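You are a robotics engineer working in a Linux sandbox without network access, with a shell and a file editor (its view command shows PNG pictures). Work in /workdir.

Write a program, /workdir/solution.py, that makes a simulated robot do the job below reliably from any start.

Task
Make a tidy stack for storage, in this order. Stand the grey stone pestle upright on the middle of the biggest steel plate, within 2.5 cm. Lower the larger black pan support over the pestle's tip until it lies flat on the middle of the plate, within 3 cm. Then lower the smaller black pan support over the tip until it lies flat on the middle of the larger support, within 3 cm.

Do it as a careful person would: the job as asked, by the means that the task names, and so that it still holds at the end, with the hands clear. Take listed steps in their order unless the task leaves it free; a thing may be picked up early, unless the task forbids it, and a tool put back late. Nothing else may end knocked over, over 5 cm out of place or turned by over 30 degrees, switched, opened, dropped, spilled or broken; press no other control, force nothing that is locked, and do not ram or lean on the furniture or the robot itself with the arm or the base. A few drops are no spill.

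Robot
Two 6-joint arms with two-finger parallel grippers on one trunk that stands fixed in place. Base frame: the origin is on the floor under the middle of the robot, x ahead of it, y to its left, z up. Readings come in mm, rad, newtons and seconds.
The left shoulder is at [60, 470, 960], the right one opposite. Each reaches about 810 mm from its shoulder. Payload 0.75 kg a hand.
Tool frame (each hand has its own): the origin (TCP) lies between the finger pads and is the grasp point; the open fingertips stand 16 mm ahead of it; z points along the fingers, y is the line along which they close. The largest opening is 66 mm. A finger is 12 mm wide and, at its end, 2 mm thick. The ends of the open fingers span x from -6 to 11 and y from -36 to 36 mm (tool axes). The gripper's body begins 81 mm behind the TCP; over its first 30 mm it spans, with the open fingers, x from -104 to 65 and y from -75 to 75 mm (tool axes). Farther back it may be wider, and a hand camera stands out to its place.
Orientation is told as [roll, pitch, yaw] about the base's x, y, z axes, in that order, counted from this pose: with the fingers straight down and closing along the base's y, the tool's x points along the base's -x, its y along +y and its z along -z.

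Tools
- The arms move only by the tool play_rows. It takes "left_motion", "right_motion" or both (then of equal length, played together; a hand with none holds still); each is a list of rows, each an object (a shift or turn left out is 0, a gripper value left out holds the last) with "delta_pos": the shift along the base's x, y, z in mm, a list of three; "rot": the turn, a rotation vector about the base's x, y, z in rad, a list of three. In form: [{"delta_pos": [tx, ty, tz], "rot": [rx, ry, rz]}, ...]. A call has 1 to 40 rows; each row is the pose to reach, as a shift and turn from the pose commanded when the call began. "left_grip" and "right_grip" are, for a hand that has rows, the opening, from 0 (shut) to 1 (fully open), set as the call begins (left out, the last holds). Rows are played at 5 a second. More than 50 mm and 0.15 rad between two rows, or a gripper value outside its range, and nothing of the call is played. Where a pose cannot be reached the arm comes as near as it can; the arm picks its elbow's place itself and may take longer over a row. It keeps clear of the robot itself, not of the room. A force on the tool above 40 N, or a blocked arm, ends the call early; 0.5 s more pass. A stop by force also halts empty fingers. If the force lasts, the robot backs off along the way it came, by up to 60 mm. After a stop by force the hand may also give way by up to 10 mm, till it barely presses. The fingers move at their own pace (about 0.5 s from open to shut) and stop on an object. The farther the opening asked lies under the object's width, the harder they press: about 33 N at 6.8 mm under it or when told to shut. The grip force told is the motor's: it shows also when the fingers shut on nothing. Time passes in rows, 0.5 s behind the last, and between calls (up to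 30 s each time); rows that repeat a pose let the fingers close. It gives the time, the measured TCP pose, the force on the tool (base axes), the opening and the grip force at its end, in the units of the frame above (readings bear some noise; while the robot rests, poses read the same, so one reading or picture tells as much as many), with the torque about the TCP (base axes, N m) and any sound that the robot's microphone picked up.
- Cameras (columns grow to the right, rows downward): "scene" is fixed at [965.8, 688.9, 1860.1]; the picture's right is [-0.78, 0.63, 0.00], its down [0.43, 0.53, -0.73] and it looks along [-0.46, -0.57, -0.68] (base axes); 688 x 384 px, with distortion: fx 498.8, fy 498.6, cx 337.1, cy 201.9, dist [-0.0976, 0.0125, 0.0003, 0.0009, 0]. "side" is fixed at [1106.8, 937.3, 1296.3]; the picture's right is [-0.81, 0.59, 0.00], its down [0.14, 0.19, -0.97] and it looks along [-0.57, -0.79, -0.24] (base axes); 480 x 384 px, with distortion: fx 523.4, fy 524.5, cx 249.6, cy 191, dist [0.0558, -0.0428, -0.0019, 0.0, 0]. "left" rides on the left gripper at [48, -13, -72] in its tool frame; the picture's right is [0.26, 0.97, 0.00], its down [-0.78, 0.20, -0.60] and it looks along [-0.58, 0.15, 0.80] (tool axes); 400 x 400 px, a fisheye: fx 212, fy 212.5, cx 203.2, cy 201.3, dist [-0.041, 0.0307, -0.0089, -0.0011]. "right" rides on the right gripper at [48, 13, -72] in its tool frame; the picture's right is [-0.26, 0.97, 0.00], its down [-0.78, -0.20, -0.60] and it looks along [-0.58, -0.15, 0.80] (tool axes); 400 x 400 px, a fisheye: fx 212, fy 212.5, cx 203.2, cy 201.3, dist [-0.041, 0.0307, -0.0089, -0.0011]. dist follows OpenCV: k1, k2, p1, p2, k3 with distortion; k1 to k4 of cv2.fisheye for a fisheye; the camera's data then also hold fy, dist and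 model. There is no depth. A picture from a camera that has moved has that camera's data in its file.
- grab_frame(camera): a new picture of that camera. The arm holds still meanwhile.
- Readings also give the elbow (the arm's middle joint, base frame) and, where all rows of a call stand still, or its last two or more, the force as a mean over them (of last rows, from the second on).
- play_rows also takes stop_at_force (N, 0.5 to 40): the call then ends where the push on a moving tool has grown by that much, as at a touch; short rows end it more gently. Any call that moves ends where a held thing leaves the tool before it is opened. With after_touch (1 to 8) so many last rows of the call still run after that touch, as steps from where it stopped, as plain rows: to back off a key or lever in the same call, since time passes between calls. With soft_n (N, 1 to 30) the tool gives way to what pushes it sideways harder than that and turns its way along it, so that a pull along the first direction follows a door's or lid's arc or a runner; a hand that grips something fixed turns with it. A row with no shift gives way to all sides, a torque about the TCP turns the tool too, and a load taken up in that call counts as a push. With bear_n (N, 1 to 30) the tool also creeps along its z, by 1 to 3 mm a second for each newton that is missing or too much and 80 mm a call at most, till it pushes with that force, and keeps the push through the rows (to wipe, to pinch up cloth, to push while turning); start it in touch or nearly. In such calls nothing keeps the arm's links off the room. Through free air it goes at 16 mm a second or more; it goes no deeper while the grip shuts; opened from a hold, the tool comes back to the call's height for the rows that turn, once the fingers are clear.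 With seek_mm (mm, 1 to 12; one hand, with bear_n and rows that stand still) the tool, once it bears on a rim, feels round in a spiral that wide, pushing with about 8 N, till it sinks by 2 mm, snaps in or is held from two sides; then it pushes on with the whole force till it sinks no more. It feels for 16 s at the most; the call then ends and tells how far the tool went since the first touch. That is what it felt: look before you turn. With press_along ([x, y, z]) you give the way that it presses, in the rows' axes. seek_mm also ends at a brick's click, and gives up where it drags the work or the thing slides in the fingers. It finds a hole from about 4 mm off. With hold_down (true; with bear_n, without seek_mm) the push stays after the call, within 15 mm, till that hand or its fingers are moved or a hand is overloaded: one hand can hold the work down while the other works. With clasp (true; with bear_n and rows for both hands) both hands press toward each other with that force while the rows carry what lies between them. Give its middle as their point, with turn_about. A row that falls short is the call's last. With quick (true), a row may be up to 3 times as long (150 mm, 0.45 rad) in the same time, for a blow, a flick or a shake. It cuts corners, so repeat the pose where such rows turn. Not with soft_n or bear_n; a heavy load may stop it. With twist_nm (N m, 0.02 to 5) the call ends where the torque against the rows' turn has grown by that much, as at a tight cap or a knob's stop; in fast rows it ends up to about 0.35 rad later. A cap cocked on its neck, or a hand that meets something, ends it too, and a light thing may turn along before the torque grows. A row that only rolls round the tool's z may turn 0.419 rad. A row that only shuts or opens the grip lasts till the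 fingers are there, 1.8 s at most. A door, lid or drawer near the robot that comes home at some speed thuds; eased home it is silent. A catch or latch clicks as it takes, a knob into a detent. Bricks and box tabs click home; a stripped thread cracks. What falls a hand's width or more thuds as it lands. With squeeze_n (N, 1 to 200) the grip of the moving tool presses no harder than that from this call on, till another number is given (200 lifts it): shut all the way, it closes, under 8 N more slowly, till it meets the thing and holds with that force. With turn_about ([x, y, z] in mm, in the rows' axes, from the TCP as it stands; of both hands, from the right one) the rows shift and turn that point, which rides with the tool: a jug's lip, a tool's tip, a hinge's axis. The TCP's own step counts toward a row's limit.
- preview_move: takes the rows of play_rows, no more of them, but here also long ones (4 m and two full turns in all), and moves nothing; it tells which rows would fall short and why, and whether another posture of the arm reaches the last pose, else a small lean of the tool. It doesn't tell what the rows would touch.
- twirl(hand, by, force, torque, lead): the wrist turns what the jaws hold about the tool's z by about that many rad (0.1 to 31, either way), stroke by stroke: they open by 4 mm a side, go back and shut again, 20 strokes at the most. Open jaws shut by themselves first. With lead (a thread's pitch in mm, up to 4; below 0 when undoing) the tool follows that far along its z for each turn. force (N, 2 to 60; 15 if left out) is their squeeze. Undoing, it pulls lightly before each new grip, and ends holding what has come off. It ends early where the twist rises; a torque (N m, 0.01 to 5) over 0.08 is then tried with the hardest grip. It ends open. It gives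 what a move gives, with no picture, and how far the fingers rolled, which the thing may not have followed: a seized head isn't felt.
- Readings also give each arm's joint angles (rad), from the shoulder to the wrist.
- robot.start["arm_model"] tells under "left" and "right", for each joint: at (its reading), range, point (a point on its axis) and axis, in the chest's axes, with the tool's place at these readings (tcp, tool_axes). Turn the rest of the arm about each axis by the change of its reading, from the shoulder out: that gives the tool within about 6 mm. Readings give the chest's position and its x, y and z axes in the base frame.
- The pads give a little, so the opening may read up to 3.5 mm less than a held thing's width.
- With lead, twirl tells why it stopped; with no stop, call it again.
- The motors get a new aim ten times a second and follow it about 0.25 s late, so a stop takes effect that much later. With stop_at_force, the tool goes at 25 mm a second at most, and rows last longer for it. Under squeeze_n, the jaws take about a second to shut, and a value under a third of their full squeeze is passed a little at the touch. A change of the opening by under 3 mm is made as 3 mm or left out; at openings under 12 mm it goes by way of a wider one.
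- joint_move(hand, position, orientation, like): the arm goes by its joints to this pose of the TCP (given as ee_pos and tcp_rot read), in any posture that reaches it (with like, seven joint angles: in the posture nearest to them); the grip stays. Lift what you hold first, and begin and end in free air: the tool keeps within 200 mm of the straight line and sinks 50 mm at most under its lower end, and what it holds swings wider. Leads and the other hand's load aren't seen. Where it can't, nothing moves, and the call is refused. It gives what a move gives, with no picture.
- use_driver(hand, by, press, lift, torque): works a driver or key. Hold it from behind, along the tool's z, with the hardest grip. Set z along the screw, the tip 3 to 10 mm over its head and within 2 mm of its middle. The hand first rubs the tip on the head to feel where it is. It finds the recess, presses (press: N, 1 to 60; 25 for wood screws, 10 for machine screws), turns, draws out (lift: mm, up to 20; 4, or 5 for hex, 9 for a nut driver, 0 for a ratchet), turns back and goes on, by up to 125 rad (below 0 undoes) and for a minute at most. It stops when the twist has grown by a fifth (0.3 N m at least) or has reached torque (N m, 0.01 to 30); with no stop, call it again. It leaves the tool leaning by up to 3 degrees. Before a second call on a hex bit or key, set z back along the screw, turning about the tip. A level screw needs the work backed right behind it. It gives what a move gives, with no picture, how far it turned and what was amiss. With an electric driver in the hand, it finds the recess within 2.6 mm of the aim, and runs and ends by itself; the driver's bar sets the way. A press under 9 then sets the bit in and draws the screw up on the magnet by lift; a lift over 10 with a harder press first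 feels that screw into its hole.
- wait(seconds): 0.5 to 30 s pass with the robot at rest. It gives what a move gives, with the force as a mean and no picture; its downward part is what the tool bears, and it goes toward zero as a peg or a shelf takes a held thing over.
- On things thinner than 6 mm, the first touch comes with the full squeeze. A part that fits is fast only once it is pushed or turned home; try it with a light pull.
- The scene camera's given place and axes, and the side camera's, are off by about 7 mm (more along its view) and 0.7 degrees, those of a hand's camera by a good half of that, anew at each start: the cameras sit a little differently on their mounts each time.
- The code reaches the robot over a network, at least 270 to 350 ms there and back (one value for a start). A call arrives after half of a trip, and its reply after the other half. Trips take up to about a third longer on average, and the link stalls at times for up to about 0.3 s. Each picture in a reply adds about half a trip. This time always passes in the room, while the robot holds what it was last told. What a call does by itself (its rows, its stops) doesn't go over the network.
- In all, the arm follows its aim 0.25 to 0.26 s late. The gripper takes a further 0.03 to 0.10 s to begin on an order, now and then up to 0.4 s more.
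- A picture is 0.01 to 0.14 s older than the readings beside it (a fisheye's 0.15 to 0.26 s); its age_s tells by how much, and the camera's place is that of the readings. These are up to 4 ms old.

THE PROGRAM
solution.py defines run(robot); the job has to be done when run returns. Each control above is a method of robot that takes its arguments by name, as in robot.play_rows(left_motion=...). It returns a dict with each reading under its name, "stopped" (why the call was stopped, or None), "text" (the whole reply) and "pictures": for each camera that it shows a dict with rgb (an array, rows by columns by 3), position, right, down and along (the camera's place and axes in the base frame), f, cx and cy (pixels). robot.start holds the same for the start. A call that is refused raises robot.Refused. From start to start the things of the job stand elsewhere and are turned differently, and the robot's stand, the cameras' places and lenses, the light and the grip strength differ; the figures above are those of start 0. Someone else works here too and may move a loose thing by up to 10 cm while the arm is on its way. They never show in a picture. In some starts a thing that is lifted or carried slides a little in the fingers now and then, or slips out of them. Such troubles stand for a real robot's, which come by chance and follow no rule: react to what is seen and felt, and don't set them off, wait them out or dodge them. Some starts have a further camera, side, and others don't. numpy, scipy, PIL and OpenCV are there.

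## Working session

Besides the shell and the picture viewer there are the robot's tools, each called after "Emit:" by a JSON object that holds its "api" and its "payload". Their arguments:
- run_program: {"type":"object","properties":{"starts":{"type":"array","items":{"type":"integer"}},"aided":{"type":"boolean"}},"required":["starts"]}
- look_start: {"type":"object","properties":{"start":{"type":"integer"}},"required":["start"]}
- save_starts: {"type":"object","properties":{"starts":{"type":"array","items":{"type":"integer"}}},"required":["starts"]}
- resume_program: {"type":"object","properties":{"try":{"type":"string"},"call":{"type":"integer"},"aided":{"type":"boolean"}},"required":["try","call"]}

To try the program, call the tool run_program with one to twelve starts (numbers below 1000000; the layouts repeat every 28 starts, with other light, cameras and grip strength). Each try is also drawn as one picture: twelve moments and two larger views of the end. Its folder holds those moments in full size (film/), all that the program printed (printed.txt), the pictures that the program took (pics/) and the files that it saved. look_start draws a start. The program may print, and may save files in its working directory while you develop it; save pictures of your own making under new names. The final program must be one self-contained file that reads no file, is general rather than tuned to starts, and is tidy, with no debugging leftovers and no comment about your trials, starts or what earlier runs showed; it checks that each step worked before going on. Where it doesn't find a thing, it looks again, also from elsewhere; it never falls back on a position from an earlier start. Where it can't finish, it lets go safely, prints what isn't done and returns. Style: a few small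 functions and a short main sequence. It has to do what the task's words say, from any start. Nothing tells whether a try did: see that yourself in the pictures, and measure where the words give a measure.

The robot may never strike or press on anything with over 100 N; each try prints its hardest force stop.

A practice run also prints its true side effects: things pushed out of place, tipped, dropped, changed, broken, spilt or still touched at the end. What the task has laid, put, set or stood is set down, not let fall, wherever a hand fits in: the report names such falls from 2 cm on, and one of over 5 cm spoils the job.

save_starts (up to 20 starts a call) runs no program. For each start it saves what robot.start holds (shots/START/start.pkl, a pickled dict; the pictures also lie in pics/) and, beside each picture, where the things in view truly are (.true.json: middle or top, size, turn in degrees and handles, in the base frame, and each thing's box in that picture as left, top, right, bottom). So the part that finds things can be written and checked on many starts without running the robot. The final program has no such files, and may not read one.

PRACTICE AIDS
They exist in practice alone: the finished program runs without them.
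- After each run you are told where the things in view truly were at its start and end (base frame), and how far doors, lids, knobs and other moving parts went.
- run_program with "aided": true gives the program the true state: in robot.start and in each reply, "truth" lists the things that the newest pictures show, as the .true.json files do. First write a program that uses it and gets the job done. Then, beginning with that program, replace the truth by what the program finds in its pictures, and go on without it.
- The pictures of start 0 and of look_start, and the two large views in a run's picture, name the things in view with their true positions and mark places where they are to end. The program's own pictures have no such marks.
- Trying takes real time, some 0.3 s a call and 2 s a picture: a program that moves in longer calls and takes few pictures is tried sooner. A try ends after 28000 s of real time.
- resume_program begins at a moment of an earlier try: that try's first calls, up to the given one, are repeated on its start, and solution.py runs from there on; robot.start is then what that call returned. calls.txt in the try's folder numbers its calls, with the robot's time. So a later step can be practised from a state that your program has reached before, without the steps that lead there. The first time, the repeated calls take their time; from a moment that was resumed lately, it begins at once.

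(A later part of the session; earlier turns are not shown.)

Emit:
{"api": "run_program", "payload": {"starts": [70026,70001,70003,5,10,18], "aided": true}}

```text
start 70026: the program ran to its end; ended at 408 s after 184 calls; force stops 0; side effects: none; picture: runs/025_start70026/film.png
truly, at the start (base frame, mm): stone pestle middle [361.0, -37.0, 936.0], turned -60.0 degrees; steel dinner plate middle [570.0, -40.0, 872.0], turned 90.0 degrees; middle pan support middle [396.0, -364.0, 878.0], turned 116.0 degrees; near pan support middle [405.0, 265.0, 878.0], turned 1.0 degrees; fourth top prep drawer middle [440.0, 115.0, 717.0], slid to 0.0 (shut 0.0, open 290.0); sweet lime half middle [635.0, 155.0, 878.0], turned -90.0 degrees; fifth top prep drawer middle [440.0, -355.0, 717.0], slid to 0.0 (shut 0.0, open 290.0); mustard seed tumbler middle [600.0, -440.0, 895.0], turned -90.0 degrees; spice box lid middle [700.0, -280.0, 932.0], turned -90.0 degrees; sweet lime half middle [645.0, 220.0, 878.0], turned -90.0 degrees
truly, at the end (base frame, mm): stone pestle middle [570.0, -41.0, 940.0], turned -30.0 degrees; steel dinner plate middle [570.0, -40.0, 872.0], turned 90.0 degrees; middle pan support middle [574.0, -44.0, 882.0], turned 146.0 degrees; near pan support middle [570.0, -37.0, 914.0], turned -74.0 degrees; sweet lime half middle [645.0, 220.0, 878.0], turned -90.0 degrees; mustard seed tumbler middle [600.0, -440.0, 895.0], turned -90.0 degrees; sweet lime half middle [635.0, 155.0, 878.0], turned -90.0 degrees; stone mortar middle [650.0, 440.0, 903.0], turned -90.0 degrees; fruit plate middle [660.0, 185.0, 869.0], turned -90.0 degrees; spice box lid middle [700.0, -280.0, 932.0], turned -90.0 degrees; fifth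 top prep drawer middle [440.0, -355.0, 717.0], slid to 0.0 (shut 0.0, open 290.0)
truly, parts that move: fourth top prep drawer slides from 0 (shut) to 290 (open) mm: 0 at the start, 0 to 0 on the way, 0 at the end; fifth top prep drawer slides from 0 (shut) to 290 (open) mm: 0 at the start, 0 to 0 on the way, 0 at the end; coconut scraper crank turns from 0 (shut) to 360 (open) degrees: 0 at the start, 0 to 0 on the way, 0 at the end; fifth middle prep drawer slides from 0 (shut) to 290 (open) mm: 0 at the start, 0 to 0 on the way, 0 at the end; third top prep drawer slides from 0 (shut) to 290 (open) mm: 0 at the start, 0 to 0 on the way, 0 at the end; fourth middle prep drawer slides from 0 (shut) to 290 (open) mm: 0 at the start, 0 to 0 on the way, 0 at the end
[19] Setback: stopped in row 10 (right hand): the held thing left the tool; the commanded pose is now the measured 
[126] Setback: stopped in row 11 (left hand): the held thing left the tool; the commanded pose is now the measured o
[184] The stack is complete.

start 70001: the program ran to its end; ended at 318 s after 151 calls; force stops 0; side effects: none; picture: runs/025_start70001/film.png
truly, at the start (base frame, mm): stone pestle middle [335.0, 133.0, 936.0], turned -77.0 degrees; steel dinner plate middle [570.0, 10.0, 872.0], turned 90.0 degrees; middle pan support middle [448.0, -277.0, 878.0], turned 0.0 degrees; near pan support middle [413.0, 305.0, 878.0], turned -8.0 degrees; fourth top prep drawer middle [440.0, 165.0, 717.0], slid to 0.0 (shut 0.0, open 290.0); sweet lime half middle [635.0, 205.0, 878.0], turned -90.0 degrees
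truly, at the end (base frame, mm): stone pestle middle [570.0, 6.0, 940.0], turned -101.0 degrees; steel dinner plate middle [570.0, 10.0, 872.0], turned 90.0 degrees; middle pan support middle [573.0, 6.0, 882.0], turned 69.0 degrees; near pan support middle [568.0, 5.0, 914.0], turned -64.0 degrees; mustard seed tumbler middle [600.0, -390.0, 895.0], turned -90.0 degrees; spice box lid middle [700.0, -230.0, 932.0], turned -90.0 degrees; sweet lime half middle [635.0, 205.0, 878.0], turned -90.0 degrees; sweet lime half middle [645.0, 270.0, 878.0], turned -90.0 degrees
truly, parts that move: fourth top prep drawer slides from 0 (shut) to 290 (open) mm: 0 at the start, 0 to 0 on the way, 0 at the end; fifth top prep drawer slides from 0 (shut) to 290 (open) mm: 0 at the start, 0 to 0 on the way, 0 at the end; coconut scraper crank turns from 0 (shut) to 360 (open) degrees: 0 at the start, 0 to 0 on the way, 0 at the end; fifth middle prep drawer slides from 0 (shut) to 290 (open) mm: 0 at the start, 0 to 0 on the way, 0 at the end; third top prep drawer slides from 0 (shut) to 290 (open) mm: 0 at the start, 0 to 0 on the way, 0 at the end
[151] The stack is complete.

start 70003: the program ran to its end; ended at 442 s after 205 calls; force stops 0; side effects: none; picture: runs/025_start70003/film.png
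truly, at the start (base frame, mm): stone pestle middle [340.0, 104.0, 936.0], turned -75.0 degrees; steel dinner plate middle [570.0, 60.0, 872.0], turned 90.0 degrees; middle pan support middle [419.0, -309.0, 878.0], turned 40.0 degrees; near pan support middle [434.0, 499.0, 878.0], turned -76.0 degrees; fourth top prep drawer middle [440.0, 215.0, 717.0], slid to 0.0 (shut 0.0, open 290.0); sweet lime half middle [635.0, 255.0, 878.0], turned -90.0 degrees; sweet lime half middle [645.0, 320.0, 878.0], turned -90.0 degrees; fruit plate middle [660.0, 285.0, 869.0], turned -90.0 degrees; fifth top prep drawer middle [440.0, -255.0, 717.0], slid to 0.0 (shut 0.0, open 290.0)
truly, at the end (base frame, mm): stone pestle middle [573.0, 58.0, 940.0], turned -86.0 degrees; steel dinner plate middle [570.0, 60.0, 872.0], turned 90.0 degrees; middle pan support middle [575.0, 58.0, 882.0], turned 80.0 degrees; near pan support middle [571.0, 58.0, 914.0], turned -50.0 degrees; mustard seed tumbler middle [600.0, -340.0, 895.0], turned -90.0 degrees; sweet lime half middle [635.0, 255.0, 878.0], turned -90.0 degrees; sweet lime half middle [645.0, 320.0, 878.0], turned -90.0 degrees; fruit plate middle [660.0, 285.0, 869.0], turned -90.0 degrees; spice box lid middle [700.0, -180.0, 932.0], turned -90.0 degrees
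truly, parts that move: fourth top prep drawer slides from 0 (shut) to 290 (open) mm: 0 at the start, 0 to 0 on the way, 0 at the end; fifth top prep drawer slides from 0 (shut) to 290 (open) mm: 0 at the start, 0 to 0 on the way, 0 at the end; coconut scraper crank turns from 0 (shut) to 360 (open) degrees: 0 at the start, 0 to 0 on the way, 0 at the end; fifth middle prep drawer slides from 0 (shut) to 290 (open) mm: 0 at the start, 0 to 0 on the way, 0 at the end; third top prep drawer slides from 0 (shut) to 290 (open) mm: 0 at the start, 0 to 0 on the way, 0 at the end
[45] inject pestle [37. 14.]
[58] Setback: the pestle is not where it was
[126] inject pestle [-8. 39.]
[141] Setback: the pestle is not where it was
[205] The stack is complete.

start 5: the program ran to its end; ended at 353 s after 166 calls; force stops 0; side effects: none; picture: runs/025_start5/film.png
truly, at the start (base frame, mm): stone pestle middle [395.0, -17.0, 936.0], turned -33.0 degrees; steel dinner plate middle [620.0, -40.0, 872.0], turned 90.0 degrees; middle pan support middle [503.0, -398.0, 878.0], turned -177.0 degrees; near pan support middle [419.0, 291.0, 878.0], turned -89.0 degrees; mustard seed tumbler middle [650.0, -440.0, 895.0], turned -90.0 degrees; fifth top prep drawer middle [490.0, -355.0, 717.0], slid to 0.0 (shut 0.0, open 290.0); spice box lid middle [750.0, -280.0, 932.0], turned -90.0 degrees; fourth top prep drawer middle [490.0, 115.0, 717.0], slid to 0.0 (shut 0.0, open 290.0); round spice box middle [750.0, -280.0, 888.0], turned -90.0 degrees
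truly, at the end (base frame, mm): stone pestle middle [617.0, -40.0, 940.0], turned -7.0 degrees; steel dinner plate middle [620.0, -40.0, 872.0], turned 90.0 degrees; middle pan support middle [617.0, -40.0, 882.0], turned -115.0 degrees; near pan support middle [615.0, -40.0, 914.0], turned -170.0 degrees; mustard seed tumbler middle [650.0, -440.0, 895.0], turned -90.0 degrees; fifth top prep drawer middle [490.0, -355.0, 717.0], slid to 0.0 (shut 0.0, open 290.0)
truly, parts that move: fifth top prep drawer slides from 0 (shut) to 290 (open) mm: 0 at the start, 0 to 0 on the way, 0 at the end; fourth top prep drawer slides from 0 (shut) to 290 (open) mm: 0 at the start, 0 to 0 on the way, 0 at the end; coconut scraper crank turns from 0 (shut) to 360 (open) degrees: 0 at the start, 0 to 0 on the way, 0 at the end; fifth middle prep drawer slides from 0 (shut) to 290 (open) mm: 0 at the start, 0 to 0 on the way, 0 at the end; third top prep drawer slides from 0 (shut) to 290 (open) mm: 0 at the start, 0 to 0 on the way, 0 at the end; fourth middle prep drawer slides from 0 (shut) to 290 (open) mm: 0 at the start, 0 to 0 on the way, 0 at the end
[51] Setback: stopped in row 8 (right hand): the held thing left the tool; the commanded pose is now the measured o
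[166] The stack is complete.

start 10: the program ran to its end; ended at 292 s after 146 calls; force stops 0; side effects: none; picture: runs/025_start10/film.png
truly, at the start (base frame, mm): stone pestle middle [328.0, 75.0, 936.0], turned -126.0 degrees; steel dinner plate middle [570.0, 60.0, 872.0], turned 90.0 degrees; middle pan support middle [403.0, -276.0, 878.0], turned -62.0 degrees; near pan support middle [396.0, 367.0, 878.0], turned -124.0 degrees; fifth top prep drawer middle [440.0, -255.0, 717.0], slid to 0.0 (shut 0.0, open 290.0); mustard seed tumbler middle [600.0, -340.0, 895.0], turned -90.0 degrees; fourth top prep drawer middle [440.0, 215.0, 717.0], slid to 0.0 (shut 0.0, open 290.0)
truly, at the end (base frame, mm): stone pestle middle [569.0, 60.0, 940.0], turned -137.0 degrees; steel dinner plate middle [570.0, 60.0, 872.0], turned 90.0 degrees; middle pan support middle [568.0, 60.0, 882.0], turned -16.0 degrees; near pan support middle [570.0, 65.0, 914.0], turned -56.0 degrees; mustard seed tumbler middle [600.0, -340.0, 895.0], turned -90.0 degrees; sweet lime half middle [635.0, 255.0, 878.0], turned -90.0 degrees; sweet lime half middle [645.0, 320.0, 878.0], turned -90.0 degrees; fruit plate middle [660.0, 285.0, 869.0], turned -90.0 degrees; fifth top prep drawer middle [440.0, -255.0, 717.0], slid to 0.0 (shut 0.0, open 290.0)
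truly, parts that move: fifth top prep drawer slides from 0 (shut) to 290 (open) mm: 0 at the start, 0 to 0 on the way, 0 at the end; fourth top prep drawer slides from 0 (shut) to 290 (open) mm: 0 at the start, 0 to 0 on the way, 0 at the end; coconut scraper crank turns from 0 (shut) to 360 (open) degrees: 0 at the start, 0 to 0 on the way, 0 at the end; fifth middle prep drawer slides from 0 (shut) to 290 (open) mm: 0 at the start, 0 to 0 on the way, 0 at the end
[146] The stack is complete.

start 18: the program ran to its end; ended at 307 s after 151 calls; force stops 0; side effects: none; picture: runs/025_start18/film.png
truly, at the start (base frame, mm): stone pestle middle [445.0, 171.0, 936.0], turned -36.0 degrees; steel dinner plate middle [570.0, -40.0, 872.0], turned 90.0 degrees; middle pan support middle [396.0, -417.0, 878.0], turned -135.0 degrees; near pan support middle [448.0, 351.0, 878.0], turned -72.0 degrees; mustard seed tumbler middle [600.0, -440.0, 895.0], turned -90.0 degrees; spice box lid middle [700.0, -280.0, 932.0], turned -90.0 degrees; fifth top prep drawer middle [440.0, -355.0, 717.0], slid to 0.0 (shut 0.0, open 290.0); fourth top prep drawer middle [440.0, 115.0, 717.0], slid to 0.0 (shut 0.0, open 290.0); round spice box middle [700.0, -280.0, 888.0], turned -90.0 degrees; sweet lime half middle [635.0, 155.0, 878.0], turned -90.0 degrees; sweet lime half middle [645.0, 220.0, 878.0], turned -90.0 degrees
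truly, at the end (base frame, mm): stone pestle middle [573.0, -35.0, 940.0], turned -70.0 degrees; steel dinner plate middle [570.0, -40.0, 872.0], turned 90.0 degrees; middle pan support middle [575.0, -36.0, 882.0], turned 151.0 degrees; near pan support middle [571.0, -37.0, 914.0], turned -165.0 degrees; mustard seed tumbler middle [600.0, -440.0, 895.0], turned -90.0 degrees; spice box lid middle [700.0, -280.0, 932.0], turned -90.0 degrees; sweet lime half middle [645.0, 220.0, 878.0], turned -90.0 degrees; sweet lime half middle [635.0, 155.0, 878.0], turned -90.0 degrees; round spice box middle [700.0, -280.0, 888.0], turned -90.0 degrees
truly, parts that move: fifth top prep drawer slides from 0 (shut) to 290 (open) mm: 0 at the start, 0 to 0 on the way, 0 at the end; fourth top prep drawer slides from 0 (shut) to 290 (open) mm: 0 at the start, 0 to 0 on the way, 0 at the end; coconut scraper crank turns from 0 (shut) to 360 (open) degrees: 0 at the start, 0 to 0 on the way, 0 at the end
[151] The stack is complete.
```

```bash
cd /workdir && cat mk.sh && ./mk.sh clean && wc -l solution.py && grep -n -i -E "inject|truth|debug|open\(|pickle|imwrite|aided" solution.py; awk 'length>120' solution.py | wc -l; python -c "import solution"; cat solution.py | sed -n 1,380p
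```

```text
#!/bin/sh
cd /workdir
cat p_see.py p_move.py > clean.py
if [ "$1" = clean ]; then cp clean.py solution.py; else cat clean.py p_dev.py > solution.py; fi
python3 -c "import solution"
711 solution.py
0
"""Stand the pestle on the big steel plate and lower both pan supports over it.

Things are found by fitting their outlines to the pictures. The arms' readings are
degrees off, so each hand picture is first located on the counter's speckle.
Lengths are in mm, angles in degrees, poses are 4x4 matrices in the base frame.
"""
import itertools

import cv2
import numpy as np
from numpy.linalg import inv, norm
from scipy.optimize import least_squares
from scipy.spatial.transform import Rotation

COUNTER = 860.0
CELL = 2.0
GRID = np.stack(np.broadcast_arrays(*np.ogrid[260:860:CELL, -700:800:CELL], COUNTER), -1)
UP = np.array([0.0, 0.0, 1.0])
RANDOM = np.random.default_rng(0)


# ---------------------------------------------------------------- geometry

def unit(v):
    return v / (norm(v, axis=-1, keepdims=True) + 1e-9)


def level(heading):
    angle = np.radians(heading)
    return np.stack([np.cos(angle), np.sin(angle), 0 * angle], -1)


def bearing(v):
    return np.degrees(np.arctan2(v[1], v[0]))


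def pose(shift=(0, 0, 0), turn=(0, 0, 0)):
    """Poses from shifts and rotation vectors."""
    shift, turn = np.broadcast_arrays(np.array(shift, float), np.array(turn, float))
    result = np.zeros(shift.shape[:-1] + (4, 4))
    result[..., :3, :3] = Rotation.from_rotvec(turn.copy(), degrees=True).as_matrix()
    result[..., :3, 3], result[..., 3, 3] = shift, 1
    return result


def nudge(frame, change):
    """The frame shifted by change[:3] and turned in place by change[3:]."""
    moved = pose(turn=change[..., 3:]) @ frame
    moved[..., :3, 3] = frame[..., :3, 3] + change[..., :3]
    return moved


def between(start, goal):
    """The change that nudges start to goal."""
    turn = Rotation.from_matrix(goal[:3, :3] @ start[:3, :3].T).as_rotvec(degrees=True)
    return np.r_[goal[:3, 3] - start[:3, 3], turn]


def carry(frame, points):
    return points @ np.swapaxes(frame[..., :3, :3], -1, -2) + frame[..., None, :3, 3]


def dots(corners, count):
    """Evenly spaced points on a polyline."""
    corners = np.array(corners, float)
    run = np.r_[0, np.cumsum(norm(np.diff(corners, axis=0), axis=1))]
    spots = (np.arange(count) + 0.5) * run[-1] / count
    return np.stack([np.interp(spots, run, column) for column in corners.T], -1)


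# ---------------------------------------------------------------- shapes

def squash(v, scale):
    return v / (np.abs(v) + scale)


class Smooth:
    """A thing of even colour: steady along the inside of its outline, different outside."""

    def evidence(self, inner, outer, seen):
        own = (np.roll(inner, 1, 1) + np.roll(inner, -1, 1)) / 2
        rim, body = (squash(np.abs(side - own).mean(-1), 0.15) for side in (outer, inner))
        return ((rim - body) * seen).sum(1)


class Pestle(Smooth):
    name = "pestle"
    radii, heights = np.array([(11, 0), (17.5, 5), (21, 15), (16.8, 70), (12.5, 119),
                               (15.4, 141), (12.5, 148), (7, 152)]).T

    def outline(self, eye):
        side = unit(np.cross(eye, UP))
        rungs = np.linspace(20, 138, 22)[:, None]
        flank = np.interp(rungs, self.heights, self.radii) * side
        sweep = np.linspace(0, np.pi, 12)[:, None]
        points, normals = [], []
        for sign, end in ((1, self.heights > 135), (-1, self.heights < 20)):
            r, z = self.radii[end], self.heights[end]
            rise = unit(np.cross(z.mean() * UP - eye, side))
            out = sign * (np.cos(sweep) * side + np.sin(sweep) * rise)
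            flat = unit(out * [1, 1, 0])
            far = np.argmax((out * flat).sum(-1, keepdims=True) * r + out[..., 2:] * z, -1)[..., None]
            points += [(rungs * UP + sign * flank)[:, ::sign], r[far] * flat + z[far] * UP]
            normals += [sign * unit(flank), out]
        return np.hstack(points), np.hstack(normals)


class Plate(Smooth):
    name = "plate"

    def outline(self, eye):
        out = level(np.arange(0, 360, 3.0))
        return 135 * out + 24 * UP, out


class Fingers(Smooth):
    """The open fingers in the tool frame."""
    edges = (([(-21.3, 38.2, -47.3), (-2.4, 34.1, 15.1)], (-1, 0, 0), 20),
             ([(8.5, 35.3, 15.1), (18.8, 48.6, -28.5)], (1, 0.5, 0), 14),
             ([(0.7, 35.5, -6.7), (-14.8, 39.7, -50.4)], (1, 0, 0), 10))
    corners = np.array([(-4, 32, 18), (10, 32, 18), (10, 37, 18), (-25, 36, -52), (21, 49, -28),
                        (26, 38, -52), (26, 62, -52), (-20, 38, -78), (24, 75, -78)])

    def outline(self, eye):
        points = np.vstack([dots(line, count) for line, _, count in self.edges])
        normals = np.vstack([[out] * count for _, out, count in self.edges])
        return (np.vstack([part, part * [1, -1, 1]]) for part in (points, normals))


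class Support:
    """A black wire ring with four prongs that rise from it and point inward."""

    def __init__(self, name, radius, hole):
        self.name, self.radius, self.hole = name, radius, hole
        bend = [(radius, 0), (radius + 4.3, 22), (radius + 1, 30), (radius - 7, 33), (hole, 33)]
        wires = [dots(radius * level(22.5 * np.arange(17)) + 8.5 * UP, 48)]
        wires += [dots([r * level(a) + z * UP for r, z in bend], 12) for a in (0, 90, 180, 270)]
        self.core = np.vstack(wires)
        self.course = np.vstack([np.gradient(wire, axis=0) for wire in wires])

    def outline(self, eye):
        side = unit(np.cross(self.course, self.core - eye))
        return np.hstack([self.core + 3.1 * side, self.core - 3.1 * side]), np.hstack([side, -side])

    def evidence(self, inner, outer, seen):
        a, b = np.split(squash((outer - inner).mean(-1), 0.3) * seen, 2, 1)
        return ((a + b) / 2 + np.minimum(a, b)).sum(1)


PESTLE, PLATE, FINGERS = Pestle(), Plate(), Fingers()
LARGE, SMALL = Support("larger support", 90, 38), Support("smaller support", 75, 32)


# ---------------------------------------------------------------- pictures

def sample(image, pixels):
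    return cv2.remap(image, pixels, None, cv2.INTER_LINEAR)


class View:
    """A picture with its camera's pose."""

    def __init__(self, picture):
        self.lens = picture
        axes = Rotation.from_matrix(np.array([picture[k] for k in ("right", "down", "along")]).T)
        self.pose = pose(picture["position"], axes.as_rotvec(degrees=True))
        self.tone = np.log(picture["rgb"].astype(np.float32) + 10)
        self.blurred = {}
        self.clear = np.pad(np.ones(np.subtract(self.tone.shape[:2], 6), np.float32), 3)
        if picture["model"] == "fisheye":
            row, column = np.indices(self.clear.shape)
            self.clear *= np.hypot(column - picture["cx"], row - picture["cy"]) < picture["f"]

    def pixels(self, points):
        """Where points of the camera's frame show in the picture."""
        x, y, z = np.moveaxis(points.astype(np.float32), -1, 0)
        lens, k = self.lens, [float(v) for v in self.lens["dist"]]
        if lens["model"] == "fisheye":
            r = np.hypot(x, y) + 1e-6
            angle = np.minimum(np.arctan2(r, z), 1.5)
            q = angle * angle
            scale = angle * (1 + q * (k[0] + q * (k[1] + q * (k[2] + q * k[3])))) / r
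            u, v = x * scale, y * scale
        else:
            x, y = x / np.maximum(z, 1), y / np.maximum(z, 1)
            q = np.minimum(x * x + y * y, 1.5)
            scale = 1 + q * (k[0] + q * (k[1] + q * k[4])) + 2 * k[2] * y + 2 * k[3] * x
            u, v = x * scale + k[3] * q, y * scale + k[2] * q
        return np.stack([lens["f"] * u + lens["cx"], lens["fy"] * v + lens["cy"]], -1).astype(np.float32)

    def hide(self, points):
        """Ignore what lies behind a convex body, given by its corners in the camera's frame."""
        cv2.fillConvexPoly(self.clear, cv2.convexHull(self.pixels(points).astype(np.int32)), 0)

    def match(self, shape, frames, gap):
        """Evidence for the shape at each frame, and how much of its outline is in sight."""
        if gap not in self.blurred:
            self.blurred[gap] = cv2.GaussianBlur(self.tone, (0, 0), gap / 2)
        local = inv(self.pose) @ frames
        points, normals = shape.outline(inv(local)[:, None, :3, 3])
        edge = self.pixels(carry(local, points))
        step = gap * unit(self.pixels(carry(local, points + normals)) - edge)
        inner, outer = sample(self.blurred[gap], edge - step), sample(self.blurred[gap], edge + step)
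        seen = sample(self.clear, edge)
        return shape.evidence(inner, outer, seen) / seen.shape[1], seen.mean(1)

    def speckle(self):
        """The counter's pattern as seen from straight above, zero where it is out of sight."""
        pixels = self.pixels(carry(inv(self.pose), GRID))
        top = sample(cv2.GaussianBlur(self.tone.mean(2), (0, 0), 0.6), pixels)
        fine = cv2.GaussianBlur(top, (0, 0), 0.8) - cv2.GaussianBlur(top, (0, 0), 3)
        fine /= np.sqrt(cv2.GaussianBlur(fine * fine, (0, 0), 4)) + 0.01
        return fine * cv2.erode(sample(self.clear, pixels), np.ones((5, 5)))


def rate(views, shape, frames, gap=1.2):
    """How well the shape fits at each frame: about 0.5 where it is, near 0 elsewhere."""
    evidence, seen = np.sum([view.match(shape, frames, gap) for view in views], 0)
    return evidence / (0.7 * seen + 0.3 * len(views))


def climb(score, start, spread):
    """Cross-entropy search for a nearby maximum."""
    mean, cover = start, np.diag(spread ** 2)
    for _ in range(12):
        tries = RANDOM.multivariate_normal(mean, cover, 120)
        best = tries[np.argsort(-score(tries))[:15]]
        cover = 0.4 * cover + 0.6 * (best - mean).T @ (best - mean) / len(best)
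        mean = best.mean(0)
    return mean


def fit(views, shape, guess, spread, restarts=3):
    """The shape's best pose near the guess, and its rating."""
    spread, results = np.array(spread) + 1e-3, []

    def score(changes, gap):
        return rate(views, shape, nudge(guess, changes), gap) - 0.003 * ((changes / spread) ** 2).sum(1)

    for coarse in (2.0, 3.5, 2.5, 5.0)[:restarts]:
        rough = climb(lambda changes: score(changes, coarse), np.zeros(6), spread)
        results.append(climb(lambda changes: score(changes, 1.2), rough, 0.3 * spread))
    best = nudge(guess, results[np.argmax(score(np.array(results), 1.2))])
    return best, rate(views, shape, best[None])[0]


def search(views, shape, middle=(0, 0), extent=1000):
    """The best place for the shape standing on the counter within reach, or on a part of it, and its rating."""
    step = 6 if extent > 200 else 3
    low, high = np.clip(np.add(middle, [[-extent], [extent]]), (280, -620), (780, 700))
    x, y = np.mgrid[low[0]:high[0]:step, low[1]:high[1]:step].reshape(2, -1)
    yaws = RANDOM.uniform(0, 90, len(x)) * isinstance(shape, Support)
    frames = pose(np.c_[x, y, 0 * x + COUNTER], np.outer(yaws, UP))
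    ratings = np.concatenate([rate(views, shape, part, 2.5) for part in np.array_split(frames, 20)])
    found = []
    for _ in range(6):
        k = np.argmax(ratings)
        ratings[np.hypot(x - x[k], y - y[k]) < 2.5 * step] = -1
        frame = fit(views, shape, frames[k], (4, 4, 1, 0, 0, 0), 1)[0]
        if isinstance(shape, Support):
            turned = frame @ pose(turn=np.outer(np.arange(0, 90, 2), UP))
            frame = turned[np.argmax(rate(views, shape, turned, 2.0))]
        found.append(fit(views, shape, frame, (2, 2, 1, 0, 0, 2), 1))
    return max(found, key=lambda result: result[1])


# ---------------------------------------------------------------- the counter as a map

def ground(camera, rays):
    """Where rays of the camera's frame meet the counter."""
    rays = rays @ camera[:3, :3].T
    return camera[:2, 3] + rays[:, :2] * (COUNTER - camera[2, 3]) / np.minimum(rays[:, 2:], -1e-3)


def peak(a, b, c):
    return (a - c) / (2 * (a - 2 * b + c) - 1e-9)


def patches(view, chart, reach, half=10):
    """Patches of the view that match one place on the chart: their rays, places and weights."""
    top, padded, found = view.speckle(), np.pad(chart, reach), []
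    near = norm(GRID - view.pose[:3, 3], axis=-1) < 4.5 * (view.pose[2, 3] - COUNTER)
    usable = near & (cv2.blur(np.float32(top != 0), (2 * half, 2 * half)) > 0.8)
    for i, j in itertools.product(*(range(half, size - half, 7) for size in top.shape)):
        if usable[i, j]:
            area = padded[i - half:i + half + 2 * reach, j - half:j + half + 2 * reach]
            like = cv2.matchTemplate(area, top[i - half:i + half, j - half:j + half], cv2.TM_CCORR_NORMED)
            _, best, _, (b, a) = cv2.minMaxLoc(like)
            lead = best - cv2.circle(like.copy(), (b, a), 3, 0, -1).max()
            if best > 0.45 and lead > (0.06 if reach > 10 else 0.2) and 0 < min(a, b) and max(a, b) < 2 * reach:
                shift = [a - reach + peak(*like[a - 1:a + 2, b]), b - reach + peak(*like[a, b - 1:b + 2]), 0]
                found.append([*GRID[i, j], *(GRID[i, j] + CELL * np.array(shift)), lead])
    found = np.reshape(found, (-1, 7))
    return carry(inv(view.pose), found[:, :3]), found[:, 3:6], found[:, 6]


def consensus(misses, spread, weights):
    """The change that most patches agree on, tried from random triples of them."""
    miss = misses(np.zeros(6))
    slope = np.stack([(misses(0.01 * e) - miss) / 0.01 for e in np.eye(6)], -1)
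    steps = []
    for few in RANDOM.choice(len(miss), (300, 3), p=weights ** 2 / np.sum(weights ** 2)):
        system = np.vstack([*slope[few], np.diag(1 / spread)])
        steps.append(np.linalg.lstsq(system, np.r_[-miss[few].ravel(), np.zeros(6)], rcond=None)[0])
    return max(steps, key=lambda s: weights @ np.exp(-((miss + slope @ s) ** 2).sum(1) / 24))


def locate(view, chart, spread, reach, tilt=0):
    """Correct the view's pose by the chart, starting at that tilt; return the patches that agree with the result."""
    guess, spread = view.pose, np.array(spread, float)
    view.pose = guess @ pose(turn=(tilt, 0, 0))
    for cells in (reach, 6, 6):
        rays, places, weights = patches(view, chart, cells)
        if len(rays) < 6:
            view.pose = guess
            return rays[:0], places[:0]

        def misses(c):
            return ground(nudge(guess, c), rays) - places[:, :2]

        start = consensus(misses, spread, weights) if cells == reach else between(guess, view.pose)
        change = least_squares(lambda c: np.r_[(misses(c) * weights[:, None]).ravel(), 0.5 * c / spread],
                               start, loss="cauchy", f_scale=0.5).x
        view.pose = nudge(guess, change)
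    good = norm(misses(change), axis=1) < 2
    if good.sum() < max(20, 0.6 * len(good)):
        view.pose, good = guess, good & False
    return rays[good], places[good]


def make_chart(scene, views):
    """Bring the scene view and the hands' views into agreement and chart the counter from them."""
    guesses = np.array([view.pose for view in [scene, *views]])
    spreads = np.array([(8, 8, 8, 0.7, 0.7, 0.7)] + [(6, 6, 6, 3, 3, 3)] * len(views))
    links = [locate(view, scene.speckle(), (30, 30, 10, 4, 4, 4), 45) for view in views]
    links = [(rays, carry(inv(scene.pose), places)) for rays, places in links]

    def misses(x):
        cameras = nudge(guesses, x.reshape(-1, 6))
        gaps = [ground(camera, own) - ground(cameras[0], other) for camera, (own, other) in zip(cameras[1:], links)]
        return np.r_[np.vstack(gaps).ravel(), x / spreads.ravel()]

    changes = least_squares(misses, np.zeros(spreads.size)).x.reshape(-1, 6)
    chart = np.zeros(GRID.shape[:2], np.float32)
    for view, camera in zip([scene, *views], nudge(guesses, changes)):
        view.pose = camera
        chart = np.where(chart != 0, chart, view.speckle())
    return chart


# ---------------------------------------------------------------- the arms

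class Setback(Exception):
    """A step did not work."""


class Lost(Exception):
    """A thing is nowhere to be seen."""


def aim(point, heading, pitch):
    """A tool pose with the fingers pitched from straight down toward the heading."""
    return pose(point, heading * UP) @ pose(turn=(0, 180 - pitch, 0))


def slant(frame):
    """The angle between the frame's z and the vertical."""
    return np.degrees(np.arccos(min(1, abs(frame[2, 2]))))


def pitch_of(tool):
    return np.degrees(np.arctan2(-tool[2, 0], -tool[2, 2]))


def pitched(tool, pitch):
    """The tool turned about the line between its pads to that pitch."""
    return tool @ pose(PAD, (0, pitch_of(tool) - pitch, 0)) @ pose(-PAD)


def raised(frame, height):
```

```bash
cd /workdir && sed -n 380,800p solution.py
```

```text
def raised(frame, height):
    return pose(height * UP) @ frame


def lifted(tool, height):
    """The tool at that height over the counter."""
    return raised(tool, COUNTER + height - tool[2, 3])


def backed(tool, distance):
    return tool @ pose(-distance * UP)


def advanced(tool, distance):
    """The tool shifted level along its heading."""
    return pose(distance * level(bearing(tool[:3, 2]))) @ tool


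def apart(a, b):
    return norm(a[:2, 3] - b[:2, 3])


class Arm:
    def __init__(self, robot, side):
        self.robot, self.side, self.reply = robot, side, robot.start
        self.sign = 1 if side == "left" else -1
        self.shoulder = np.array([60, 470 * self.sign, 960])
        self.error, self.load, self.hold = np.zeros(6), None, None
        view = View(robot.start["pictures"][side])
        self.mount = inv(fit([view], FINGERS, self.tool(), (4, 4, 4, 0, 0, 0), 4)[0]) @ view.pose

    def read(self, name):
        return self.reply[f"{self.side}_{name}"]

    def tool(self):
        """Where the hand truly is, as far as known."""
        turn = Rotation.from_euler("xyz", self.read("tcp_rot")).as_rotvec(degrees=True)
        return nudge(pose(self.read("ee_pos"), turn) @ aim((0, 0, 0), 0, 0), self.error)

    def holds(self):
        return self.read("grasp_force") > 5 and self.read("width") > 3

    def play(self, changes, **options):
        rows = [{"delta_pos": c[:3].tolist(), "rot": np.radians(c[3:]).tolist()} for c in changes]
        self.reply = self.robot.play_rows(**{f"{self.side}_motion": rows}, **options)
        if self.reply["stopped"]:
            raise Setback(self.reply["stopped"])

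    def move(self, goal, step=35, within=10, passes=5):
        """Go in a straight line, then make up for what the soft joints fell short."""
        for done in range(passes + 1):
            change = between(self.tool(), goal)
            miss = max(norm(change[:3]), 2 * norm(change[3:]))
            if miss < within + (12 if done == passes else max(0, 2 * done - 5)):
                return
            if done < passes:
                count = int(min(38, 1.6 * max(norm(change[:3]) / step, norm(change[3:]) / 6)) + 1)
                self.play(np.outer(np.sin(np.r_[1:count + 1, count] * np.pi / 2 / count) ** 2, change))
        raise Setback(f"the {self.side} hand did not get where it should")

    def grip(self, opening, squeeze=200):
        self.play(np.zeros((3 if squeeze == 200 else 7, 6)), squeeze_n=squeeze, **{f"{self.side}_grip": opening})

    def park(self, heading):
        self.move(aim((320, 270 * self.sign, COUNTER + 260), -heading * self.sign, 10), within=25)

    def picture(self):
        view = View(self.robot.grab_frame(camera=self.side)["pictures"][self.side])
        view.pose = self.tool() @ self.mount
        finger = FINGERS.corners - [0, 33 - self.read("width") / 2, 0]
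        for sign in (1, -1):
            view.hide(carry(inv(self.mount), finger * [1, sign, 1]))
        return view

    def trust(self, view):
        self.error += between(self.tool(), view.pose @ inv(self.mount))

    def strain(self, tool):
        """How awkward a pose is: 0 if easy, 1 or more near the ends of reach or with a straight or folded wrist."""
        wrist = backed(tool, 200)[:3, 3] - self.shoulder
        reach = norm(wrist)
        slope = np.degrees(np.arcsin(wrist[2] / reach) - np.arccos(min(reach / 606, 1)))
        down, side, along = tool[:3, 2] @ aim(wrist, bearing(wrist), 90 + slope)[:3, :3]
        bend = np.hypot(max(down, 0), side) + 0.35 * min(down, 0)
        return max(0, (reach - 525) / 25, (225 - reach) / 20, (0.42 - bend) / 0.17, (-0.25 - along) / 0.15) ** 2


# ---------------------------------------------------------------- where things are

class Kitchen:
    def __init__(self, robot):
        self.robot, self.chart, self.scene_pose, self.places = robot, None, None, {}
        self.arms = [Arm(robot, side) for side in ("left", "right")]

    def look(self, arm):
        """A picture from the hand, located on the chart; a poor match is tried again from other tilts."""
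        view = arm.picture()
        guess, found = view.pose, []
        for tilt, reach, doubt in ((0, 25, 0), (-5, 40, 30), (5, 40, 30)):
            view.pose = guess
            matches = locate(view, self.chart, (8, 8, 6, 2.5, 2.5, 2.5), reach, tilt)[0]
            found.append((len(matches) - doubt, view.pose))
            if len(matches) > 60:
                break
        view.pose = max(found, key=lambda result: result[0])[1]
        arm.trust(view)
        return view

    def views(self):
        """The scene camera's picture and both hands'; the first ones also make the chart."""
        scene = View(self.robot.grab_frame(camera="scene")["pictures"]["scene"])
        if self.chart is None:
            views = [arm.picture() for arm in self.arms]
            self.chart, self.scene_pose = make_chart(scene, views), scene.pose
            for arm, view in zip(self.arms, views):
                arm.trust(view)
        scene.pose = self.scene_pose
        return [scene, *map(self.look, self.arms)]

    def track(self, thing, views):
        """Look for the thing where it was, else nearby (unless seen edge-on), else anywhere; tell if it was found."""
        found, spread = [], (4, 4, 3, 2, 2, 5) if isinstance(thing, Support) else (4, 4, 1, 0, 0, 0)
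        if thing in self.places:
            last = self.places[thing]
            found.append(fit(views, thing, last, spread))
            if found[0][1] < SURE and views[0].pose[2, 3] > COUNTER + 60:
                found.append(search(views, thing, last[:2, 3], 130))
        if len(views) > 1 and all(rating < SURE for _, rating in found):
            found.append(search(views, thing))
        place, rating = found[np.argmax([rating - 0.04 * k for k, (_, rating) in enumerate(found)])]
        if rating > SEEN[thing]:
            self.places[thing] = place
        return rating > SEEN[thing]

    def unfinished(self):
        """Look at everything; return the things that are not yet stacked, in their order."""
        missing = (PLATE, *ORDER)
        for heading in (55, 20, 85, 40, 70):
            for arm in self.arms:
                arm.park(heading)
            views = self.views()
            missing = [thing for thing in missing if not self.track(thing, views)]
            if not missing:
                return [thing for thing in ORDER if not self.stacked(thing, views)]
        raise Lost(f"the {missing[0].name} is not in sight")

    def stacked(self, thing, views):
        base = self.places[LARGE if thing is SMALL else PLATE]
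        place = fit(views, thing, self.places[thing], (2, 2, 3, 3, 3, 2))[0]
        sunk = abs(place[2, 3] - COUNTER - RESTS[thing])
        return apart(place, base) < (20 if thing is PESTLE else 25) and slant(place) < 6 and sunk < 10


# ---------------------------------------------------------------- the job

ORDER = (PESTLE, LARGE, SMALL)
SURE, SEEN = 0.3, {PLATE: 0.2, PESTLE: 0.2, LARGE: 0.15, SMALL: 0.15}
PAD = np.array([0.0, 0.0, 5.0])
GUIDES = {PESTLE: PLATE, LARGE: PESTLE, SMALL: PESTLE}
RESTS = {PESTLE: 4, LARGE: 6, SMALL: 37.5}
WIDTHS = {PESTLE: (21, 36), LARGE: (8, 12), SMALL: (8, 12)}
BULK = {PLATE: (135, 24), PESTLE: (35, 156), LARGE: (95, 37), SMALL: (80, 37)}
HAND = np.array([(65, 0, -81), (25, 75, -95), (25, -75, -95), (40, 0, -200)])


def grips(thing):
    """Tool poses in the thing's frame: on the pestle's neck, or on a prong from outside."""
    if thing is PESTLE:
        return [aim(102 * UP, heading, 60) @ pose(-PAD) for heading in range(0, 360, 15)]
    return [aim(31 * UP - (thing.hole + 15) * level(heading), heading, 62) @ pose(-PAD)
            for heading in range(0, 360, 90)]


def crowding(kitchen, thing, tool):
    """How near the hand comes to the other things, or to the clutter at the back of the counter."""
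    corners, cost = carry(tool, HAND), (bearing(tool[:3, 2]) / 70) ** 2
    for other, (radius, height) in BULK.items():
        if other is not thing:
            offset = corners - kitchen.places[other][:3, 3]
            gap = np.maximum(norm(offset[:, :2], axis=1) - radius, offset[:, 2] - height).min()
            cost += max(0, 1.5 - gap / 15) ** 2
    return cost


def descent(thing, place, grip):
    """Tool poses from high over a place down to it. A support droops, so the hand leans back with it."""
    tool, rest = place @ grip, place[2, 3] - COUNTER
    if thing is PESTLE:
        return [raised(tool, rise) for rise in (45, 15, -3)]
    steps = ((72, 185 + thing.radius), (72, 210), (72, 150), (72, 100 + rest / 2), (62, 31 + rest))
    return [lifted(pitched(tool, pitch), height) for pitch, height in steps]


def carrying(thing, tool):
    """The tool at the pitch and height for carrying: low, with its camera looking down on the counter."""
    return tool if thing is PESTLE else lifted(pitched(tool, 50), 110 + thing.radius)


def aloft(thing, place, grip):
    """The tool pose for carrying the thing off; a support is kept well inside the counter's edge."""
    tool = carrying(thing, descent(thing, place, grip)[0])
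    if thing is PESTLE:
        return tool
    tool = advanced(tool, 45)
    return pose((max(0, 330 - backed(tool, 115)[0, 3]), 0, 0)) @ tool


def route(thing, goal, grip):
    """The descent to the goal, after a stop short of it, where a support is raised over the pestle's height."""
    way = descent(thing, goal, grip)
    short = advanced(way[0], -120)
    return [short, *way] if thing is PESTLE else [carrying(thing, short), short, *way]


def plan(kitchen, thing, variety):
    """The arm, its grip and the thing's goal that are easiest together; with variety, one of the easier choices."""
    places, options = kitchen.places, []
    for arm, grip, heading in itertools.product(kitchen.arms, grips(thing), range(-50, 51, 5)):
        start = places[thing] @ grip
        if start[0, 2] < -0.4:
            continue
        goal = pose((*places[GUIDES[thing]][:2, 3], COUNTER + RESTS[thing]), (heading - bearing(grip[:3, 2])) * UP)
        first, down = aloft(thing, places[thing], grip), route(thing, goal, grip)
        across = nudge(first, np.outer(np.linspace(0, 1, 12), between(first, down[0])))
        twist = (bearing(goal[:3, 0]) - bearing(places[LARGE][:3, 0])) % 90 - 45
        cost = (arm.strain(start) + max(map(arm.strain, across)) + max(map(arm.strain, down)) + (heading / 70) ** 2
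                + crowding(kitchen, thing, start) + (thing is SMALL) * (twist / 22) ** 4)
        options.append((cost + variety * RANDOM.random(), arm, grip, goal))
    return min(options, key=lambda option: option[0])[1:]


def pick(kitchen, arm, thing, grip):
    """Close in on the thing, looking again at each step, and grip it."""
    tool = kitchen.places[thing] @ grip
    steps = ((110, 75, 16), (55, 0, 0)) if thing is PESTLE else ((110, 120, 18), (25, 45, 0))
    for back, rise, dip in (*steps, (0, 0, 0), (0, 0, 0)):
        stop = raised(backed(tool, back), rise) @ pose(turn=(0, dip, 0))
        arm.move(stop, 15 + (back + rise) / 8, 2 + (back + rise) / 15)
        if not kitchen.track(thing, [kitchen.look(arm)]):
            raise Setback(f"the {thing.name} is no longer under the hand")
        last, tool = tool, min((kitchen.places[thing] @ g for g in grips(thing)), key=lambda t: norm(between(t, tool)))
        if apart(last, tool) > 20:
            raise Setback(f"the {thing.name} has been moved")
        if back == 0 and norm(between(tool, arm.tool())[:3]) < 3:
            break
    arm.grip(0, 200 if thing is PESTLE else 18)
    if not WIDTHS[thing][0] < arm.read("width") < WIDTHS[thing][1]:
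        raise Setback(f"the fingers missed the {thing.name}")
    arm.load, arm.hold = thing, inv(kitchen.places[thing]) @ arm.tool()


def lift(kitchen, arm, thing):
    """Lift the thing. A support first tips about its far edge in a light grip, and is held hard once it hangs."""
    if thing is PESTLE:
        arm.move(raised(arm.tool(), 75), 15)
    else:
        arm.move(advanced(raised(arm.tool(), 115), 35), 18, 30)
        arm.grip(0)
        arm.move(aloft(thing, kitchen.places[thing], arm.hold), 22, 15)


def check_hold(arm, views):
    """Measure how the load sits in the hand: it may have swung, and the pestle may have slid toward its knob."""
    found, height = [], arm.hold[2, 3]
    for slid in (height, 105, 120, 135) if arm.load is PESTLE else (height,):
        holds = [raised(pitched(arm.hold, pitch), slid - height) for pitch in (pitch_of(arm.hold), *range(40, 124, 2))]
        guesses = arm.tool() @ inv(holds)
        held, rating = fit(views, arm.load, guesses[np.argmax(rate(views, arm.load, guesses, 2.5))], (3, 3, 4, 3, 3, 3))
        found.append((inv(held) @ arm.tool(), rating))
    hold, rating = max(found, key=lambda result: result[1] - 0.002 * norm(between(arm.hold, result[0])))
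    if rating < 0.12 or not arm.holds():
        raise Setback(f"the {arm.load.name} is not seen in the hand")
    arm.hold = hold
    if pitch_of(hold) > 105:
        raise Setback(f"the {arm.load.name} hangs too steeply")


def put(kitchen, arm, thing, goal):
    """Carry the thing over its goal and lower it in steps, aiming anew before each."""
    guide, last = GUIDES[thing], len(route(thing, goal, arm.hold)) - 1
    for step in range(last + 1):
        views = kitchen.views()
        check_hold(arm, views)
        if not kitchen.track(guide, views) or apart(goal, kitchen.places[guide]) > 20:
            raise Setback(f"the {guide.name} is not where it was")
        goal[:2, 3] = kitchen.places[guide][:2, 3]
        tool = route(thing, goal, arm.hold)[step]
        pace, within = (20, 8) if apart(tool, arm.tool()) > 50 else (12, 3)
        arm.move(tool, pace, within, 2 if step == last else 5)
    kitchen.places[thing], arm.load = goal, None


def let_go(kitchen, arm):
    """Put back what the hand still carries, open it and draw it clear."""
    if arm.load and arm.holds():
        top, *_, low, down = descent(arm.load, kitchen.places[arm.load], arm.hold)
        over, height = aloft(arm.load, kitchen.places[arm.load], arm.hold), top[2, 3] - COUNTER
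        for tool in (lifted(arm.tool(), height + 15), lifted(over, height), low):
            arm.move(tool, 15, 15)
        arm.load = None
        arm.move(down, 12, 4, 2)
    elif arm.load:
        arm.load = None
        arm.move(raised(arm.tool(), 40), within=15)
    if arm.read("width") < 60:
        arm.grip(1)
    if arm.tool()[2, 3] < COUNTER + 200:
        arm.move(raised(backed(arm.tool(), 40), 50), 15, 30)
        arm.move(lifted(arm.tool(), 240), within=30)


def run(robot):
    kitchen, todo, setbacks = Kitchen(robot), ORDER, 0
    for rounds_left in range(14, -1, -1):
        try:
            for arm in kitchen.arms:
                let_go(kitchen, arm)
            todo = kitchen.unfinished()
            if not (todo and rounds_left):
                break
            arm, grip, goal = plan(kitchen, todo[0], variety=0.2 * setbacks)
            pick(kitchen, arm, todo[0], grip)
            lift(kitchen, arm, todo[0])
            put(kitchen, arm, todo[0], goal)
            setbacks = 0
        except (Setback, robot.Refused) as setback:
            print("Setback:", setback)
            setbacks += 1
        except Lost as lost:
            print("Giving up:", lost)
            break
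    print("Not done: " + ", ".join(thing.name for thing in todo) if todo else "The stack is complete.")
```

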